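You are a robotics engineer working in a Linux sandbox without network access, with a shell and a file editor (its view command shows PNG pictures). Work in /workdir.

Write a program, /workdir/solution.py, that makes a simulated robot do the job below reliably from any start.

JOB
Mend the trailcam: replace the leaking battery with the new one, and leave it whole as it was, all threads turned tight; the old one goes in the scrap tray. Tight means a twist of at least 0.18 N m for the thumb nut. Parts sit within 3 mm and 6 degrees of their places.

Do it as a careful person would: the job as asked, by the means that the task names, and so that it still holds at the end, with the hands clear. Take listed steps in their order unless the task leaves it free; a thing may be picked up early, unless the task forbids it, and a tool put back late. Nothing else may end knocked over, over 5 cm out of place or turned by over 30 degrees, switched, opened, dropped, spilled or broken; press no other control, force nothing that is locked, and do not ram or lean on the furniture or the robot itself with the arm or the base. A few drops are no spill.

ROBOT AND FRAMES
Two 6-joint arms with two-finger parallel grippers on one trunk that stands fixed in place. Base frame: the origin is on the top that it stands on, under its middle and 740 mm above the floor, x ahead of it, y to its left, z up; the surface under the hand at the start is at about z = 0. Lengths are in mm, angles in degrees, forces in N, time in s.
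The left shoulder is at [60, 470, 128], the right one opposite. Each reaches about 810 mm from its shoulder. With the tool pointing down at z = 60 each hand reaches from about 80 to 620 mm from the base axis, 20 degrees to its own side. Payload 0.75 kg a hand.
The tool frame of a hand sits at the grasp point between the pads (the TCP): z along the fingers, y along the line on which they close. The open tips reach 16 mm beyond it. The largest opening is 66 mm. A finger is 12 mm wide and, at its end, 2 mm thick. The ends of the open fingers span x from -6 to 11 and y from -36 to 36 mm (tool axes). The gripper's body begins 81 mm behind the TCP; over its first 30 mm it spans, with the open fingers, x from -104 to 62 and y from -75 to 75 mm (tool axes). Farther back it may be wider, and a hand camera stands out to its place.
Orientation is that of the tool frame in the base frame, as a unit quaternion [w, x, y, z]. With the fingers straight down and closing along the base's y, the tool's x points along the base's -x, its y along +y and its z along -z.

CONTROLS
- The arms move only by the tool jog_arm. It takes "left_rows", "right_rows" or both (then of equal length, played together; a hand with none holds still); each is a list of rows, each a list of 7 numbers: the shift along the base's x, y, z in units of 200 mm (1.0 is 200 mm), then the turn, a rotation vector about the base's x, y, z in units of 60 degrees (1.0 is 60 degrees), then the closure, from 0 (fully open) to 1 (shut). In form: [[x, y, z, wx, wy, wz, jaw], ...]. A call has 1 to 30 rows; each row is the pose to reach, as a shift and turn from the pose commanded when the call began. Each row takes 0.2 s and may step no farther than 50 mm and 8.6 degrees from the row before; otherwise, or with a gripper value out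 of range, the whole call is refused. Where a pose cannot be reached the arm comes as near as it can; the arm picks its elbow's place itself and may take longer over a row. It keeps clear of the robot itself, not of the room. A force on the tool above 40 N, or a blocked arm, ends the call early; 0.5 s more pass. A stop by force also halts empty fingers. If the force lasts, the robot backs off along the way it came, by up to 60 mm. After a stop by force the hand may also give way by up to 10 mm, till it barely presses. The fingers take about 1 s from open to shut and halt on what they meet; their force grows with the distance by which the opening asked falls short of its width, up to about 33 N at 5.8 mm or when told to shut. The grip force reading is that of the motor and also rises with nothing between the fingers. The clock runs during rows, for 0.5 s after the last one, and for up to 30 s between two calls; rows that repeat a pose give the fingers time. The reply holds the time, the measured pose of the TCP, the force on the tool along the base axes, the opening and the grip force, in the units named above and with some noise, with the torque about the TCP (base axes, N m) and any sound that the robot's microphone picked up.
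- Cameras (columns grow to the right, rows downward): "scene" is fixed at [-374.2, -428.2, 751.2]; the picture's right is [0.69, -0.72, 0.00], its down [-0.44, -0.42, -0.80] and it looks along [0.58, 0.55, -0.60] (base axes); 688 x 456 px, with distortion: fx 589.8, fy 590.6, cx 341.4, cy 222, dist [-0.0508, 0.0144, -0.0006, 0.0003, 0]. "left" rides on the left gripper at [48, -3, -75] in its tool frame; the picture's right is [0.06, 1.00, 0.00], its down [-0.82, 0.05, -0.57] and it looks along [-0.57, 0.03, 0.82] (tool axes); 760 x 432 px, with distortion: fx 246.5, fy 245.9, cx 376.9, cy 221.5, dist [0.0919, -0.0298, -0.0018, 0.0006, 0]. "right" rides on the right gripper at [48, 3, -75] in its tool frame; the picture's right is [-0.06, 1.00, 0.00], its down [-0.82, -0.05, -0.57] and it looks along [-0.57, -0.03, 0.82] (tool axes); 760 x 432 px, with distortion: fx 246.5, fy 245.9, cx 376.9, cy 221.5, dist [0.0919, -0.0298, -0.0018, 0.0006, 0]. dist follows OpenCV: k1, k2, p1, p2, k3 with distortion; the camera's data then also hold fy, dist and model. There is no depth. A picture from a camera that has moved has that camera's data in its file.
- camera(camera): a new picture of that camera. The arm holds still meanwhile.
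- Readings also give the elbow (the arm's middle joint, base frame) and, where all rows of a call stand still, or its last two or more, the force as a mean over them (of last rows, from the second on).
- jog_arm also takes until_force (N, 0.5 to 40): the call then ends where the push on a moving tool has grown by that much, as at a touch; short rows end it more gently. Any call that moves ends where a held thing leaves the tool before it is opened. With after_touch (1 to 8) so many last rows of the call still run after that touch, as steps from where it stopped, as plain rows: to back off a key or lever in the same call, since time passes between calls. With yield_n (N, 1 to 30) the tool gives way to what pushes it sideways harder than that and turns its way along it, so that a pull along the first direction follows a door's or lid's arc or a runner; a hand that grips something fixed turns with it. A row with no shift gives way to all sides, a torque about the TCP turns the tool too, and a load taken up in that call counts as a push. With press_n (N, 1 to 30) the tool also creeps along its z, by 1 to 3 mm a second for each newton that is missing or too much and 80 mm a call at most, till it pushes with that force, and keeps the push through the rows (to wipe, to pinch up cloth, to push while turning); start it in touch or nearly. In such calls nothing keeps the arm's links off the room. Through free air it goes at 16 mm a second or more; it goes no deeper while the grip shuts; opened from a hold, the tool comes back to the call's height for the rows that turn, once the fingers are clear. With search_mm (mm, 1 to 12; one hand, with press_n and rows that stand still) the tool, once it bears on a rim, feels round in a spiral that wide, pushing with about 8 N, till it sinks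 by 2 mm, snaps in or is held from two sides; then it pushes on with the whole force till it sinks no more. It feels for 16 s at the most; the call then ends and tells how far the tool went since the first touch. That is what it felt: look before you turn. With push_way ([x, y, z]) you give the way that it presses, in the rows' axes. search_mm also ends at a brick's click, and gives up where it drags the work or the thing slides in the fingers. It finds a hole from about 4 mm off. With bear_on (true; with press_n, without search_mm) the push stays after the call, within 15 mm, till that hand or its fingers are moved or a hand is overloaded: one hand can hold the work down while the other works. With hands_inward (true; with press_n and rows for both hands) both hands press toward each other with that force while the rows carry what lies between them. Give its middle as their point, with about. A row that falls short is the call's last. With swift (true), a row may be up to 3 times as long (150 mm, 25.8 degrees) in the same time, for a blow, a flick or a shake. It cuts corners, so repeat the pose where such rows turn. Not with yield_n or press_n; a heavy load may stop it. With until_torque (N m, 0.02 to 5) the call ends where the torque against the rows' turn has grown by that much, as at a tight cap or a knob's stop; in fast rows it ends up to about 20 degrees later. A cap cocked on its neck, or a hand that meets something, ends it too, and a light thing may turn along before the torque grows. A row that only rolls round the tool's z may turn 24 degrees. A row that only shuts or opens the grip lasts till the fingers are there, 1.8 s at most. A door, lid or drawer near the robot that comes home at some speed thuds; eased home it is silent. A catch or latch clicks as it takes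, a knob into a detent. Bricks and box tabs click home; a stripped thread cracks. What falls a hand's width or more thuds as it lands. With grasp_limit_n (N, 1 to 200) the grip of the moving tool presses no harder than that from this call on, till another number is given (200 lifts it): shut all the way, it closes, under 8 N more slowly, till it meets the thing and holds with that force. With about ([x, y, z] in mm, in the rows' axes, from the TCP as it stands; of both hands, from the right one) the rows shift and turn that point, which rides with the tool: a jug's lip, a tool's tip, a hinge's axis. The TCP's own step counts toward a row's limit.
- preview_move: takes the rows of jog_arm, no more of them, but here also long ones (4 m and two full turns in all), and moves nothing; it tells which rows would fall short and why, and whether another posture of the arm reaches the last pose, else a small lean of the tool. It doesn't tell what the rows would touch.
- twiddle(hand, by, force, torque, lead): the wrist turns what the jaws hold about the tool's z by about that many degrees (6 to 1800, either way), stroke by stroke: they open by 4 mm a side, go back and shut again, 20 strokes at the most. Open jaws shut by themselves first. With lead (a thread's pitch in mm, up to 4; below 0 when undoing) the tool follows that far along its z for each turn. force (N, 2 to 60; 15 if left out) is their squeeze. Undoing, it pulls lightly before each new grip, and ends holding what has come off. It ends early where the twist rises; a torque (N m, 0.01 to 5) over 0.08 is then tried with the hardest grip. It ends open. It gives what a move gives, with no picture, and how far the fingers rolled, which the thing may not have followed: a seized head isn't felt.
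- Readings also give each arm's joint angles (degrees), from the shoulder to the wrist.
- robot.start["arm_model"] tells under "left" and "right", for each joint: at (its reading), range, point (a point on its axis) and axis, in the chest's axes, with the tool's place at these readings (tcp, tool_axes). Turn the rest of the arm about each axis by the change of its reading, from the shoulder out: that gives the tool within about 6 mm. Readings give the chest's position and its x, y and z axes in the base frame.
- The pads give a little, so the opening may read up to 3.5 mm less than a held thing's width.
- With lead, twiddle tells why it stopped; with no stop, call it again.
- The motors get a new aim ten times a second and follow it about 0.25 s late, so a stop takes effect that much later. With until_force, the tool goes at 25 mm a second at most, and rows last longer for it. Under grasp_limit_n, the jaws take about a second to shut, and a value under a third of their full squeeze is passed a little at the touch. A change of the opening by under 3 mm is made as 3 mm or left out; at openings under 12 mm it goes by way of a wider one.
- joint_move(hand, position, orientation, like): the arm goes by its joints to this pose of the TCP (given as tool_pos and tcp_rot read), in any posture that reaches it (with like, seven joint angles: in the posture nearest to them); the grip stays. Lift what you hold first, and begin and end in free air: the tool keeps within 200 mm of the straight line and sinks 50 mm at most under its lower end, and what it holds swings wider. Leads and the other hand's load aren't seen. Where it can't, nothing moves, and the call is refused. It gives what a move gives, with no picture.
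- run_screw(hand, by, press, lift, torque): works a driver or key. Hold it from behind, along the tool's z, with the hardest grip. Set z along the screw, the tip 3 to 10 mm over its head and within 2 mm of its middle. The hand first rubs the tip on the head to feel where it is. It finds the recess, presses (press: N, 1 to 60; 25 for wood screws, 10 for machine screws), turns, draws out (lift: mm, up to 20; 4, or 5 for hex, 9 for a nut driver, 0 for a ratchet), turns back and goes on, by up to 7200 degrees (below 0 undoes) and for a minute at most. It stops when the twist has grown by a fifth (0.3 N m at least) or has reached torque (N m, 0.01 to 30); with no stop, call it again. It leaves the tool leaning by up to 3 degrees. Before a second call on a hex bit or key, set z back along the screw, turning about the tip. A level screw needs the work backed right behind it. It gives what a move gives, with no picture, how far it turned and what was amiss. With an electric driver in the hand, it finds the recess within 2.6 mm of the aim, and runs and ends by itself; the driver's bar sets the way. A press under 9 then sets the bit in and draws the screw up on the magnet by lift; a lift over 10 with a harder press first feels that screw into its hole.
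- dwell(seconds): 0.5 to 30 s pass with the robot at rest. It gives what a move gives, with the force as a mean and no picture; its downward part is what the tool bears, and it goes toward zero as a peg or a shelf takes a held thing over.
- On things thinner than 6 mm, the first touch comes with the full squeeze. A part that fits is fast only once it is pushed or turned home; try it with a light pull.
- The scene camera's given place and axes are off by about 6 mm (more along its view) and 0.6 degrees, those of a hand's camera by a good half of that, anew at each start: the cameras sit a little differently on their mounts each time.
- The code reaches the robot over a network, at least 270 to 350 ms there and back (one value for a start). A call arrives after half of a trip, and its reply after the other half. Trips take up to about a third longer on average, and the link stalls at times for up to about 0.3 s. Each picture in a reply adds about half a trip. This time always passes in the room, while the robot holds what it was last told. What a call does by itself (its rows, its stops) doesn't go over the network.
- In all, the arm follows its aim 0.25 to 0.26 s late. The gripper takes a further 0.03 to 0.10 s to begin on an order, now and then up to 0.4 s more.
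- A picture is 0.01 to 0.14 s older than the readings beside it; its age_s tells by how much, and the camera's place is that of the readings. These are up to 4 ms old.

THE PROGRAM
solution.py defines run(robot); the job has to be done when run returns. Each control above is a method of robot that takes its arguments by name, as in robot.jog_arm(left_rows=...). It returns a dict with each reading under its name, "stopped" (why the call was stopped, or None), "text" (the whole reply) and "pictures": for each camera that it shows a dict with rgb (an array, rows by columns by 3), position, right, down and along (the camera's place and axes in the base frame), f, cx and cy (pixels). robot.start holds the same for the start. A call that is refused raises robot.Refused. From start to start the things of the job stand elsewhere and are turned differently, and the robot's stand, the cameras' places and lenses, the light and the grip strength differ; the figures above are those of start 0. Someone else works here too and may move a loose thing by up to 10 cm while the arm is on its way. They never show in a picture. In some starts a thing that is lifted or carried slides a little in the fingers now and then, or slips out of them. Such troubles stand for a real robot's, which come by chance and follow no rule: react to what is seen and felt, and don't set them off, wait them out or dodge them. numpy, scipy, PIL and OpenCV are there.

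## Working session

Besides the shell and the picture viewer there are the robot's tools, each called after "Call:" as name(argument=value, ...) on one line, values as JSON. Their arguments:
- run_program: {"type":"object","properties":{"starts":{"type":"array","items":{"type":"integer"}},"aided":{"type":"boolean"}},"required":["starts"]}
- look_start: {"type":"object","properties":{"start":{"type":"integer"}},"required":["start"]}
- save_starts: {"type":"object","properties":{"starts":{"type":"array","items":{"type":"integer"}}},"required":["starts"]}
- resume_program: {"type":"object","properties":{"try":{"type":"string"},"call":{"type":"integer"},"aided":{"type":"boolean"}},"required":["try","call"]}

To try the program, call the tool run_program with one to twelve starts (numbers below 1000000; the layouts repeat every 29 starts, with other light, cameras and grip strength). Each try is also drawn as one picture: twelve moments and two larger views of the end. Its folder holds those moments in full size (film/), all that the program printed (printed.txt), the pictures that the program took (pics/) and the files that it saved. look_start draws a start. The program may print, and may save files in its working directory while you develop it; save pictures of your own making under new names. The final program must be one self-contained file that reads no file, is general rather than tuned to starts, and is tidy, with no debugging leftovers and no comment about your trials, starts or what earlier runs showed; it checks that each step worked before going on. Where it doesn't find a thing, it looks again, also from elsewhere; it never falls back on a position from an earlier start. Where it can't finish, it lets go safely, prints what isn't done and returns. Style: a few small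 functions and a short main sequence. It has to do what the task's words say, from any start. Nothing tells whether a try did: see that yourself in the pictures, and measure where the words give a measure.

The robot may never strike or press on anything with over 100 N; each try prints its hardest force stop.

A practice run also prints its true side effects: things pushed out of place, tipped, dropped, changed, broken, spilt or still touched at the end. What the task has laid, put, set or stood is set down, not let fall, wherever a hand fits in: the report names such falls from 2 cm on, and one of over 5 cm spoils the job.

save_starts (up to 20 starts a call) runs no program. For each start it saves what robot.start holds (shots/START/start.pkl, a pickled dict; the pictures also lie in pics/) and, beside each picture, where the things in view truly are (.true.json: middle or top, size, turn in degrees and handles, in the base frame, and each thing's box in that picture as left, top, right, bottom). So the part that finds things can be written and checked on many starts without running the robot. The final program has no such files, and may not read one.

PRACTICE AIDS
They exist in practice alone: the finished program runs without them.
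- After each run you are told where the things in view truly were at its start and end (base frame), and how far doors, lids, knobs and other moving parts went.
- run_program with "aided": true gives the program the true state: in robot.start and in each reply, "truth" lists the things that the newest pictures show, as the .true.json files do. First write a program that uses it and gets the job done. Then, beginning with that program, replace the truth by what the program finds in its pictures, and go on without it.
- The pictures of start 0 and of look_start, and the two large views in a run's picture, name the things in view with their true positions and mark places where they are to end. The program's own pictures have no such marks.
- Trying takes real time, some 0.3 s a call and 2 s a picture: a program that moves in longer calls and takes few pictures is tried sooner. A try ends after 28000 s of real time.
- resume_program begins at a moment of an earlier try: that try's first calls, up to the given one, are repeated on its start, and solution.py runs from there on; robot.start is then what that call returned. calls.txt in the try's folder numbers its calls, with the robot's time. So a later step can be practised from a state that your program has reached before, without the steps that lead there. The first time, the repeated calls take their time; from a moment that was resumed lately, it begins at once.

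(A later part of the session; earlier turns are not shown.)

View /workdir/runs/056_start206/film.png

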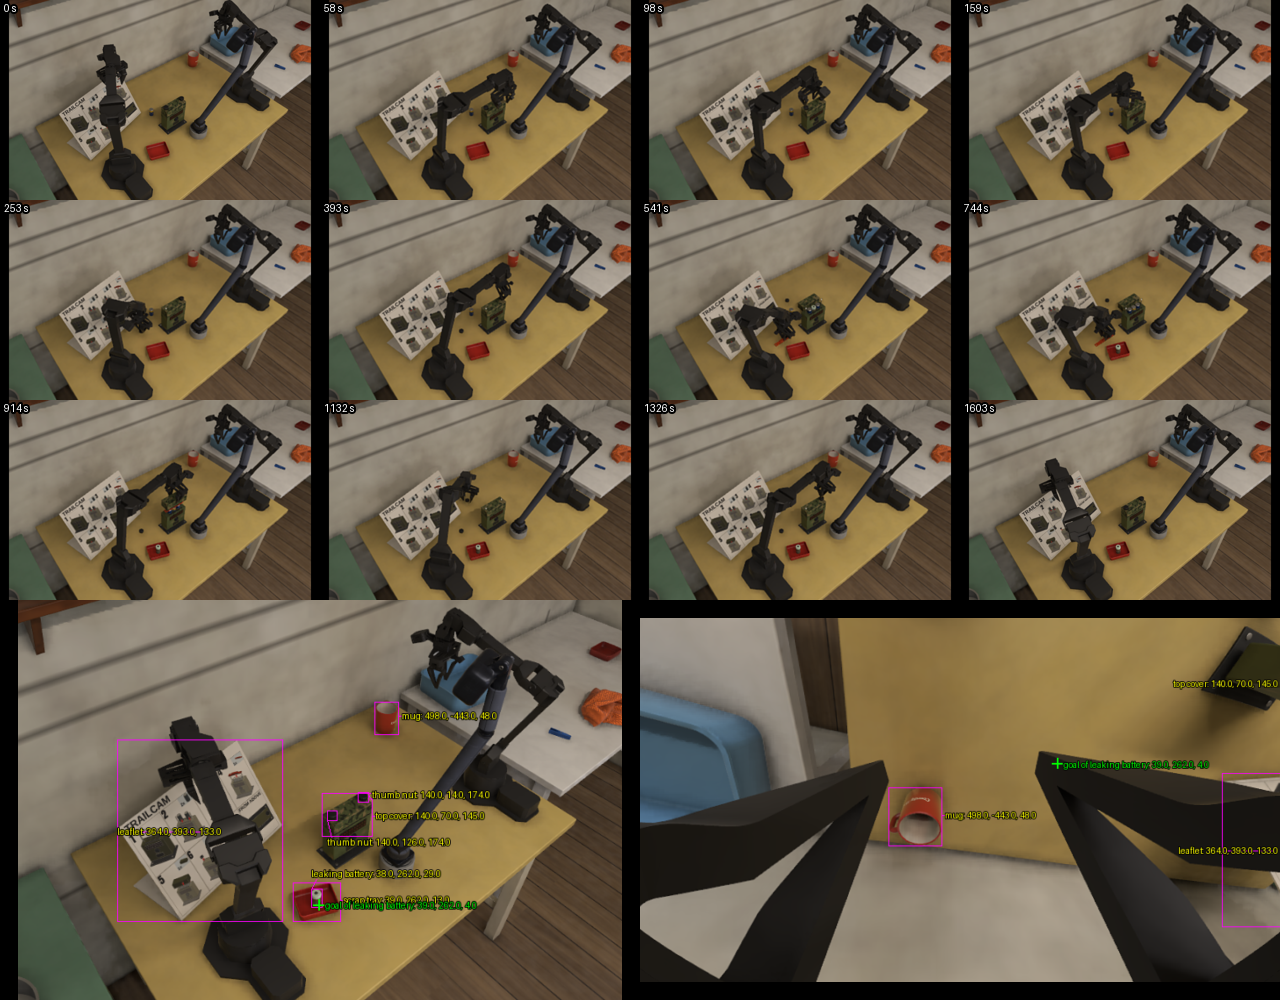

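Call:
run_program(starts=[218,219,220,221,222,223,224,225,226,227,228,229])

```text
start 218: the program ran to its end; ended at 1486 s after 692 calls; force stops 0; side effects: none; picture: runs/057_start218/film.png
truly, at the start (base frame, mm): new battery middle [155.0, -68.0, 25.0], turned -59.0 degrees; top cover middle [290.0, 120.0, 145.0], turned -90.0 degrees; thumb nut middle [290.0, 176.0, 174.0], turned -90.0 degrees; thumb nut middle [290.0, 64.0, 174.0], turned -90.0 degrees; cam scrap top [226.0, 261.0, 4.0], turned 53.0 degrees; scrap tray middle [226.0, 261.0, 13.0], turned 53.0 degrees; leaflet middle [574.0, 420.0, 133.0], turned -108.0 degrees
truly, at the end (base frame, mm): top cover middle [290.0, 121.0, 145.0], turned -90.0 degrees; thumb nut middle [290.0, 176.0, 174.0], turned 63.0 degrees; thumb nut middle [290.0, 64.0, 174.0], turned 130.0 degrees; leaking battery middle [227.0, 259.0, 29.0], turned 164.0 degrees; cam scrap top [226.0, 261.0, 4.0], turned 53.0 degrees; scrap tray middle [226.0, 261.0, 13.0], turned 53.0 degrees; leaflet middle [574.0, 420.0, 133.0], turned -108.0 degrees
fit thumb nut: it has been moved
The trailcam is mended.

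start 219: the program ran to its end; ended at 1506 s after 715 calls; force stops 0; side effects: none; picture: runs/057_start219/film.png
truly, at the start (base frame, mm): new battery middle [173.0, 59.0, 25.0], turned 43.0 degrees; top cover middle [290.0, 120.0, 145.0], turned -90.0 degrees; thumb nut middle [290.0, 176.0, 174.0], turned -90.0 degrees; thumb nut middle [290.0, 64.0, 174.0], turned -90.0 degrees; cam scrap top [283.0, 287.0, 4.0], turned -134.0 degrees; scrap tray middle [283.0, 287.0, 13.0], turned -134.0 degrees; leaflet middle [625.0, 410.0, 133.0], turned -84.0 degrees
truly, at the end (base frame, mm): top cover middle [290.0, 121.0, 145.0], turned -90.0 degrees; thumb nut middle [290.0, 176.0, 174.0], turned 106.0 degrees; thumb nut middle [290.0, 64.0, 174.0], turned 175.0 degrees; leaking battery middle [283.0, 287.0, 29.0], turned -29.0 degrees; cam scrap top [283.0, 287.0, 4.0], turned -134.0 degrees; scrap tray middle [283.0, 287.0, 13.0], turned -134.0 degrees; leaflet middle [625.0, 410.0, 133.0], turned -84.0 degrees
The trailcam is mended.

start 220: the program ran to its end; ended at 1645 s after 787 calls; force stops 0; side effects: none; picture: runs/057_start220/film.png
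truly, at the start (base frame, mm): new battery middle [182.0, -132.0, 25.0], turned -30.0 degrees; top cover middle [240.0, 120.0, 145.0], turned -90.0 degrees; thumb nut middle [240.0, 176.0, 174.0], turned -90.0 degrees; thumb nut middle [240.0, 64.0, 174.0], turned -90.0 degrees; cam scrap top [358.0, 335.0, 4.0], turned -119.0 degrees; scrap tray middle [358.0, 335.0, 13.0], turned -119.0 degrees; mug middle [598.0, -393.0, 48.0], turned -60.0 degrees
truly, at the end (base frame, mm): top cover middle [240.0, 121.0, 145.0], turned -90.0 degrees; thumb nut middle [240.0, 176.0, 174.0], turned 90.0 degrees; thumb nut middle [240.0, 64.0, 174.0], turned 71.0 degrees; leaking battery middle [357.0, 334.0, 29.0], turned -29.0 degrees; cam scrap top [359.0, 335.0, 4.0], turned -119.0 degrees; scrap tray middle [359.0, 335.0, 13.0], turned -119.0 degrees; leaflet middle [581.0, 500.0, 133.0], turned -82.0 degrees; mug middle [598.0, -393.0, 48.0], turned -60.0 degrees
fit thumb nut: it has been moved
The trailcam is mended.

start 221: the program ran to its end; ended at 1711 s after 837 calls; force stops 0; side effects: none; picture: runs/057_start221/film.png
truly, at the start (base frame, mm): new battery middle [179.0, -124.0, 25.0], turned 62.0 degrees; top cover middle [290.0, 70.0, 145.0], turned -90.0 degrees; thumb nut middle [290.0, 126.0, 174.0], turned -90.0 degrees; thumb nut middle [290.0, 14.0, 174.0], turned -90.0 degrees; cam scrap top [244.0, 254.0, 4.0], turned -54.0 degrees; scrap tray middle [244.0, 254.0, 13.0], turned -54.0 degrees; leaflet middle [511.0, 373.0, 133.0], turned -111.0 degrees; mug middle [648.0, -443.0, 48.0], turned -60.0 degrees
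truly, at the end (base frame, mm): top cover middle [290.0, 71.0, 145.0], turned -90.0 degrees; thumb nut middle [290.0, 126.0, 174.0], turned 117.0 degrees; thumb nut middle [290.0, 14.0, 174.0], turned 111.0 degrees; leaking battery middle [244.0, 253.0, 29.0], turned -54.0 degrees; cam scrap top [244.0, 254.0, 4.0], turned -54.0 degrees; leaflet middle [511.0, 373.0, 133.0], turned -111.0 degrees; scrap tray middle [244.0, 254.0, 13.0], turned -54.0 degrees
fit new battery: stopped in row 11 (right hand): the held thing left the tool; the commanded pose is now the measured one
The trailcam is mended.

start 222: the program ran to its end; ended at 1468 s after 706 calls; force stops 0; side effects: none; picture: runs/057_start222/film.png
truly, at the start (base frame, mm): new battery middle [267.0, 62.0, 25.0], turned 62.0 degrees; top cover middle [140.0, 70.0, 145.0], turned -90.0 degrees; thumb nut middle [140.0, 126.0, 174.0], turned -90.0 degrees; thumb nut middle [140.0, 14.0, 174.0], turned -90.0 degrees; cam scrap top [197.0, 203.0, 4.0], turned -100.0 degrees; leaflet middle [406.0, 421.0, 133.0], turned -94.0 degrees; mug middle [498.0, -443.0, 48.0], turned -60.0 degrees; scrap tray middle [197.0, 203.0, 13.0], turned -100.0 degrees
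truly, at the end (base frame, mm): top cover middle [141.0, 71.0, 145.0], turned -90.0 degrees; thumb nut middle [140.0, 126.0, 174.0], turned 36.0 degrees; thumb nut middle [140.0, 14.0, 174.0], turned 119.0 degrees; leaking battery middle [199.0, 201.0, 29.0], turned 21.0 degrees; cam scrap top [198.0, 202.0, 4.0], turned -100.0 degrees; leaflet middle [406.0, 421.0, 133.0], turned -94.0 degrees; mug middle [498.0, -443.0, 48.0], turned -60.0 degrees; scrap tray middle [198.0, 202.0, 13.0], turned -100.0 degrees
fit contact bar: it has been moved
The trailcam is mended.

start 223: the program ran to its end; ended at 1455 s after 686 calls; force stops 0; side effects: none; picture: runs/057_start223/film.png
truly, at the start (base frame, mm): new battery middle [120.0, 187.0, 25.0], turned 5.0 degrees; top cover middle [290.0, 120.0, 145.0], turned -90.0 degrees; thumb nut middle [290.0, 176.0, 174.0], turned -90.0 degrees; thumb nut middle [290.0, 64.0, 174.0], turned -90.0 degrees; cam scrap top [230.0, 271.0, 4.0], turned -177.0 degrees; scrap tray middle [230.0, 271.0, 13.0], turned -177.0 degrees; leaflet middle [597.0, 440.0, 133.0], turned -107.0 degrees
truly, at the end (base frame, mm): top cover middle [290.0, 121.0, 145.0], turned -90.0 degrees; thumb nut middle [290.0, 176.0, 174.0], turned 143.0 degrees; thumb nut middle [290.0, 64.0, 174.0], turned 116.0 degrees; leaking battery middle [233.0, 270.0, 29.0], turned 3.0 degrees; cam scrap top [230.0, 271.0, 4.0], turned -177.0 degrees; scrap tray middle [230.0, 271.0, 13.0], turned -177.0 degrees; leaflet middle [597.0, 440.0, 133.0], turned -107.0 degrees
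The trailcam is mended.

start 224: the program ran to its end; ended at 1468 s after 681 calls; force stops 0; side effects: none; picture: runs/057_start224/film.png
truly, at the start (base frame, mm): new battery middle [191.0, 223.0, 25.0], turned -26.0 degrees; top cover middle [140.0, 70.0, 145.0], turned -90.0 degrees; thumb nut middle [140.0, 126.0, 174.0], turned -90.0 degrees; thumb nut middle [140.0, 14.0, 174.0], turned -90.0 degrees; cam scrap top [58.0, 230.0, 4.0], turned -90.0 degrees; leaflet middle [369.0, 355.0, 133.0], turned -102.0 degrees; mug middle [498.0, -443.0, 48.0], turned -60.0 degrees
truly, at the end (base frame, mm): top cover middle [140.0, 70.0, 145.0], turned -90.0 degrees; thumb nut middle [140.0, 126.0, 174.0], turned 113.0 degrees; thumb nut middle [140.0, 14.0, 174.0], turned -144.0 degrees; leaking battery middle [58.0, 229.0, 29.0], turned -110.0 degrees; cam scrap top [58.0, 229.0, 4.0], turned -90.0 degrees; leaflet middle [369.0, 355.0, 133.0], turned -102.0 degrees; mug middle [498.0, -443.0, 48.0], turned -60.0 degrees; scrap tray middle [58.0, 229.0, 13.0], turned -90.0 degrees
The trailcam is mended.

start 225: the program ran to its end; ended at 1571 s after 742 calls; force stops 0; side effects: none; picture: runs/057_start225/film.png
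truly, at the start (base frame, mm): new battery middle [113.0, 118.0, 25.0], turned -55.0 degrees; top cover middle [240.0, 70.0, 145.0], turned -90.0 degrees; thumb nut middle [240.0, 126.0, 174.0], turned -90.0 degrees; thumb nut middle [240.0, 14.0, 174.0], turned -90.0 degrees; cam scrap top [141.0, 265.0, 4.0], turned -53.0 degrees; scrap tray middle [141.0, 265.0, 13.0], turned -53.0 degrees; leaflet middle [537.0, 460.0, 133.0], turned -107.0 degrees; mug middle [598.0, -443.0, 48.0], turned -60.0 degrees
truly, at the end (base frame, mm): top cover middle [240.0, 70.0, 145.0], turned -90.0 degrees; thumb nut middle [240.0, 126.0, 174.0], turned 125.0 degrees; thumb nut middle [240.0, 14.0, 174.0], turned 128.0 degrees; leaking battery middle [140.0, 265.0, 29.0], turned -63.0 degrees; leaflet middle [537.0, 460.0, 133.0], turned -107.0 degrees; scrap tray middle [142.0, 265.0, 13.0], turned -53.0 degrees; mug middle [598.0, -443.0, 48.0], turned -60.0 degrees
The trailcam is mended.

start 226: the program ran to its end; ended at 1675 s after 791 calls; force stops 0; side effects: none; picture: runs/057_start226/film.png
truly, at the start (base frame, mm): new battery middle [329.0, 58.0, 25.0], turned -67.0 degrees; top cover middle [240.0, 70.0, 145.0], turned -90.0 degrees; thumb nut middle [240.0, 126.0, 174.0], turned -90.0 degrees; thumb nut middle [240.0, 14.0, 174.0], turned -90.0 degrees; cam scrap top [259.0, 298.0, 4.0], turned -130.0 degrees; scrap tray middle [259.0, 298.0, 13.0], turned -130.0 degrees; leaflet middle [549.0, 398.0, 133.0], turned -90.0 degrees; mug middle [598.0, -443.0, 48.0], turned -60.0 degrees
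truly, at the end (base frame, mm): top cover middle [240.0, 71.0, 145.0], turned -90.0 degrees; thumb nut middle [240.0, 126.0, 174.0], turned 127.0 degrees; thumb nut middle [240.0, 14.0, 174.0], turned 144.0 degrees; leaking battery middle [259.0, 297.0, 29.0], turned -40.0 degrees; cam scrap top [259.0, 297.0, 4.0], turned -130.0 degrees; scrap tray middle [259.0, 297.0, 13.0], turned -130.0 degrees; leaflet middle [549.0, 398.0, 133.0], turned -90.0 degrees; mug middle [598.0, -443.0, 48.0], turned -60.0 degrees
The trailcam is mended.

start 227: the program ran to its end; ended at 1434 s after 681 calls; force stops 0; side effects: none; picture: runs/057_start227/film.png
truly, at the start (base frame, mm): new battery middle [318.0, 221.0, 25.0], turned -158.0 degrees; top cover middle [240.0, 70.0, 145.0], turned -90.0 degrees; thumb nut middle [240.0, 126.0, 174.0], turned -90.0 degrees; thumb nut middle [240.0, 14.0, 174.0], turned -90.0 degrees; cam scrap top [281.0, 384.0, 4.0], turned -111.0 degrees; leaflet middle [533.0, 435.0, 133.0], turned -88.0 degrees; scrap tray middle [281.0, 384.0, 13.0], turned -111.0 degrees; mug middle [598.0, -443.0, 48.0], turned -60.0 degrees
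truly, at the end (base frame, mm): top cover middle [241.0, 70.0, 145.0], turned -90.0 degrees; thumb nut middle [240.0, 126.0, 174.0], turned 126.0 degrees; thumb nut middle [240.0, 14.0, 174.0], turned 145.0 degrees; leaking battery middle [282.0, 384.0, 29.0], turned -21.0 degrees; cam scrap top [281.0, 384.0, 4.0], turned -111.0 degrees; scrap tray middle [281.0, 384.0, 13.0], turned -111.0 degrees; leaflet middle [533.0, 435.0, 133.0], turned -88.0 degrees; mug middle [598.0, -443.0, 48.0], turned -60.0 degrees
The trailcam is mended.

start 228: the program ran to its end; ended at 1612 s after 767 calls; force stops 0; side effects: none; picture: runs/057_start228/film.png
truly, at the start (base frame, mm): new battery middle [138.0, -175.0, 25.0], turned -45.0 degrees; top cover middle [140.0, 70.0, 145.0], turned -90.0 degrees; thumb nut middle [140.0, 126.0, 174.0], turned -90.0 degrees; thumb nut middle [140.0, 14.0, 174.0], turned -90.0 degrees; cam scrap top [59.0, 270.0, 4.0], turned 68.0 degrees; leaflet middle [386.0, 477.0, 133.0], turned -101.0 degrees; mug middle [498.0, -443.0, 48.0], turned -60.0 degrees; scrap tray middle [59.0, 270.0, 13.0], turned 68.0 degrees
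truly, at the end (base frame, mm): top cover middle [140.0, 69.0, 145.0], turned -90.0 degrees; thumb nut middle [140.0, 126.0, 174.0], turned 125.0 degrees; thumb nut middle [140.0, 14.0, 174.0], turned -24.0 degrees; leaking battery middle [58.0, 268.0, 29.0], turned -92.0 degrees; cam scrap top [59.0, 269.0, 4.0], turned 68.0 degrees; leaflet middle [386.0, 477.0, 133.0], turned -101.0 degrees; mug middle [498.0, -443.0, 48.0], turned -60.0 degrees; scrap tray middle [59.0, 269.0, 13.0], turned 68.0 degrees
fit new battery: stopped in row 11 (right hand): the held thing left the tool; the commanded pose is now the measured one
The trailcam is mended.

start 229: the program ran to its end; ended at 1599 s after 754 calls; force stops 0; side effects: none; picture: runs/057_start229/film.png
truly, at the start (base frame, mm): new battery middle [215.0, 257.0, 25.0], turned -131.0 degrees; top cover middle [190.0, 120.0, 145.0], turned -90.0 degrees; thumb nut middle [190.0, 176.0, 174.0], turned -90.0 degrees; thumb nut middle [190.0, 64.0, 174.0], turned -90.0 degrees; leaflet middle [417.0, 328.0, 133.0], turned -107.0 degrees; mug middle [548.0, -393.0, 48.0], turned -60.0 degrees
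truly, at the end (base frame, mm): top cover middle [189.0, 121.0, 145.0], turned -90.0 degrees; thumb nut middle [190.0, 176.0, 174.0], turned 127.0 degrees; thumb nut middle [190.0, 64.0, 174.0], turned 133.0 degrees; leaking battery middle [101.0, 266.0, 29.0], turned -110.0 degrees; cam scrap top [101.0, 268.0, 4.0], turned -129.0 degrees; leaflet middle [417.0, 328.0, 133.0], turned -107.0 degrees; scrap tray middle [101.0, 268.0, 13.0], turned -129.0 degrees; mug middle [548.0, -393.0, 48.0], turned -60.0 degrees
The trailcam is mended.
```

```bash
cd /workdir; cmp solution.py runs/057_start229/solution.py && cmp solution.py runs/056_start206/solution.py && echo "same file as the last 24 tries"; grep -n "^import\|^from" solution.py; grep -c "pickle\|truth\|dbg\|imwrite" solution.py; cat runs/05[67]_start*/printed.txt | sort | uniq -c
```

```text
same file as the last 24 tries
6:from itertools import product
7:from operator import itemgetter
9:import cv2
10:import numpy as np
11:from scipy.spatial import ConvexHull
12:from scipy.spatial.distance import cdist
13:from scipy.spatial.transform import Rotation
0
     24 The trailcam is mended.
      2 fit contact bar: it has been moved
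      4 fit new battery: it has been moved
      2 fit new battery: stopped in row 11 (right hand): the held thing left the tool; the commanded pose is now the measured one
      1 fit thumb nut: it did not catch its thread
      2 fit thumb nut: it has been moved
```

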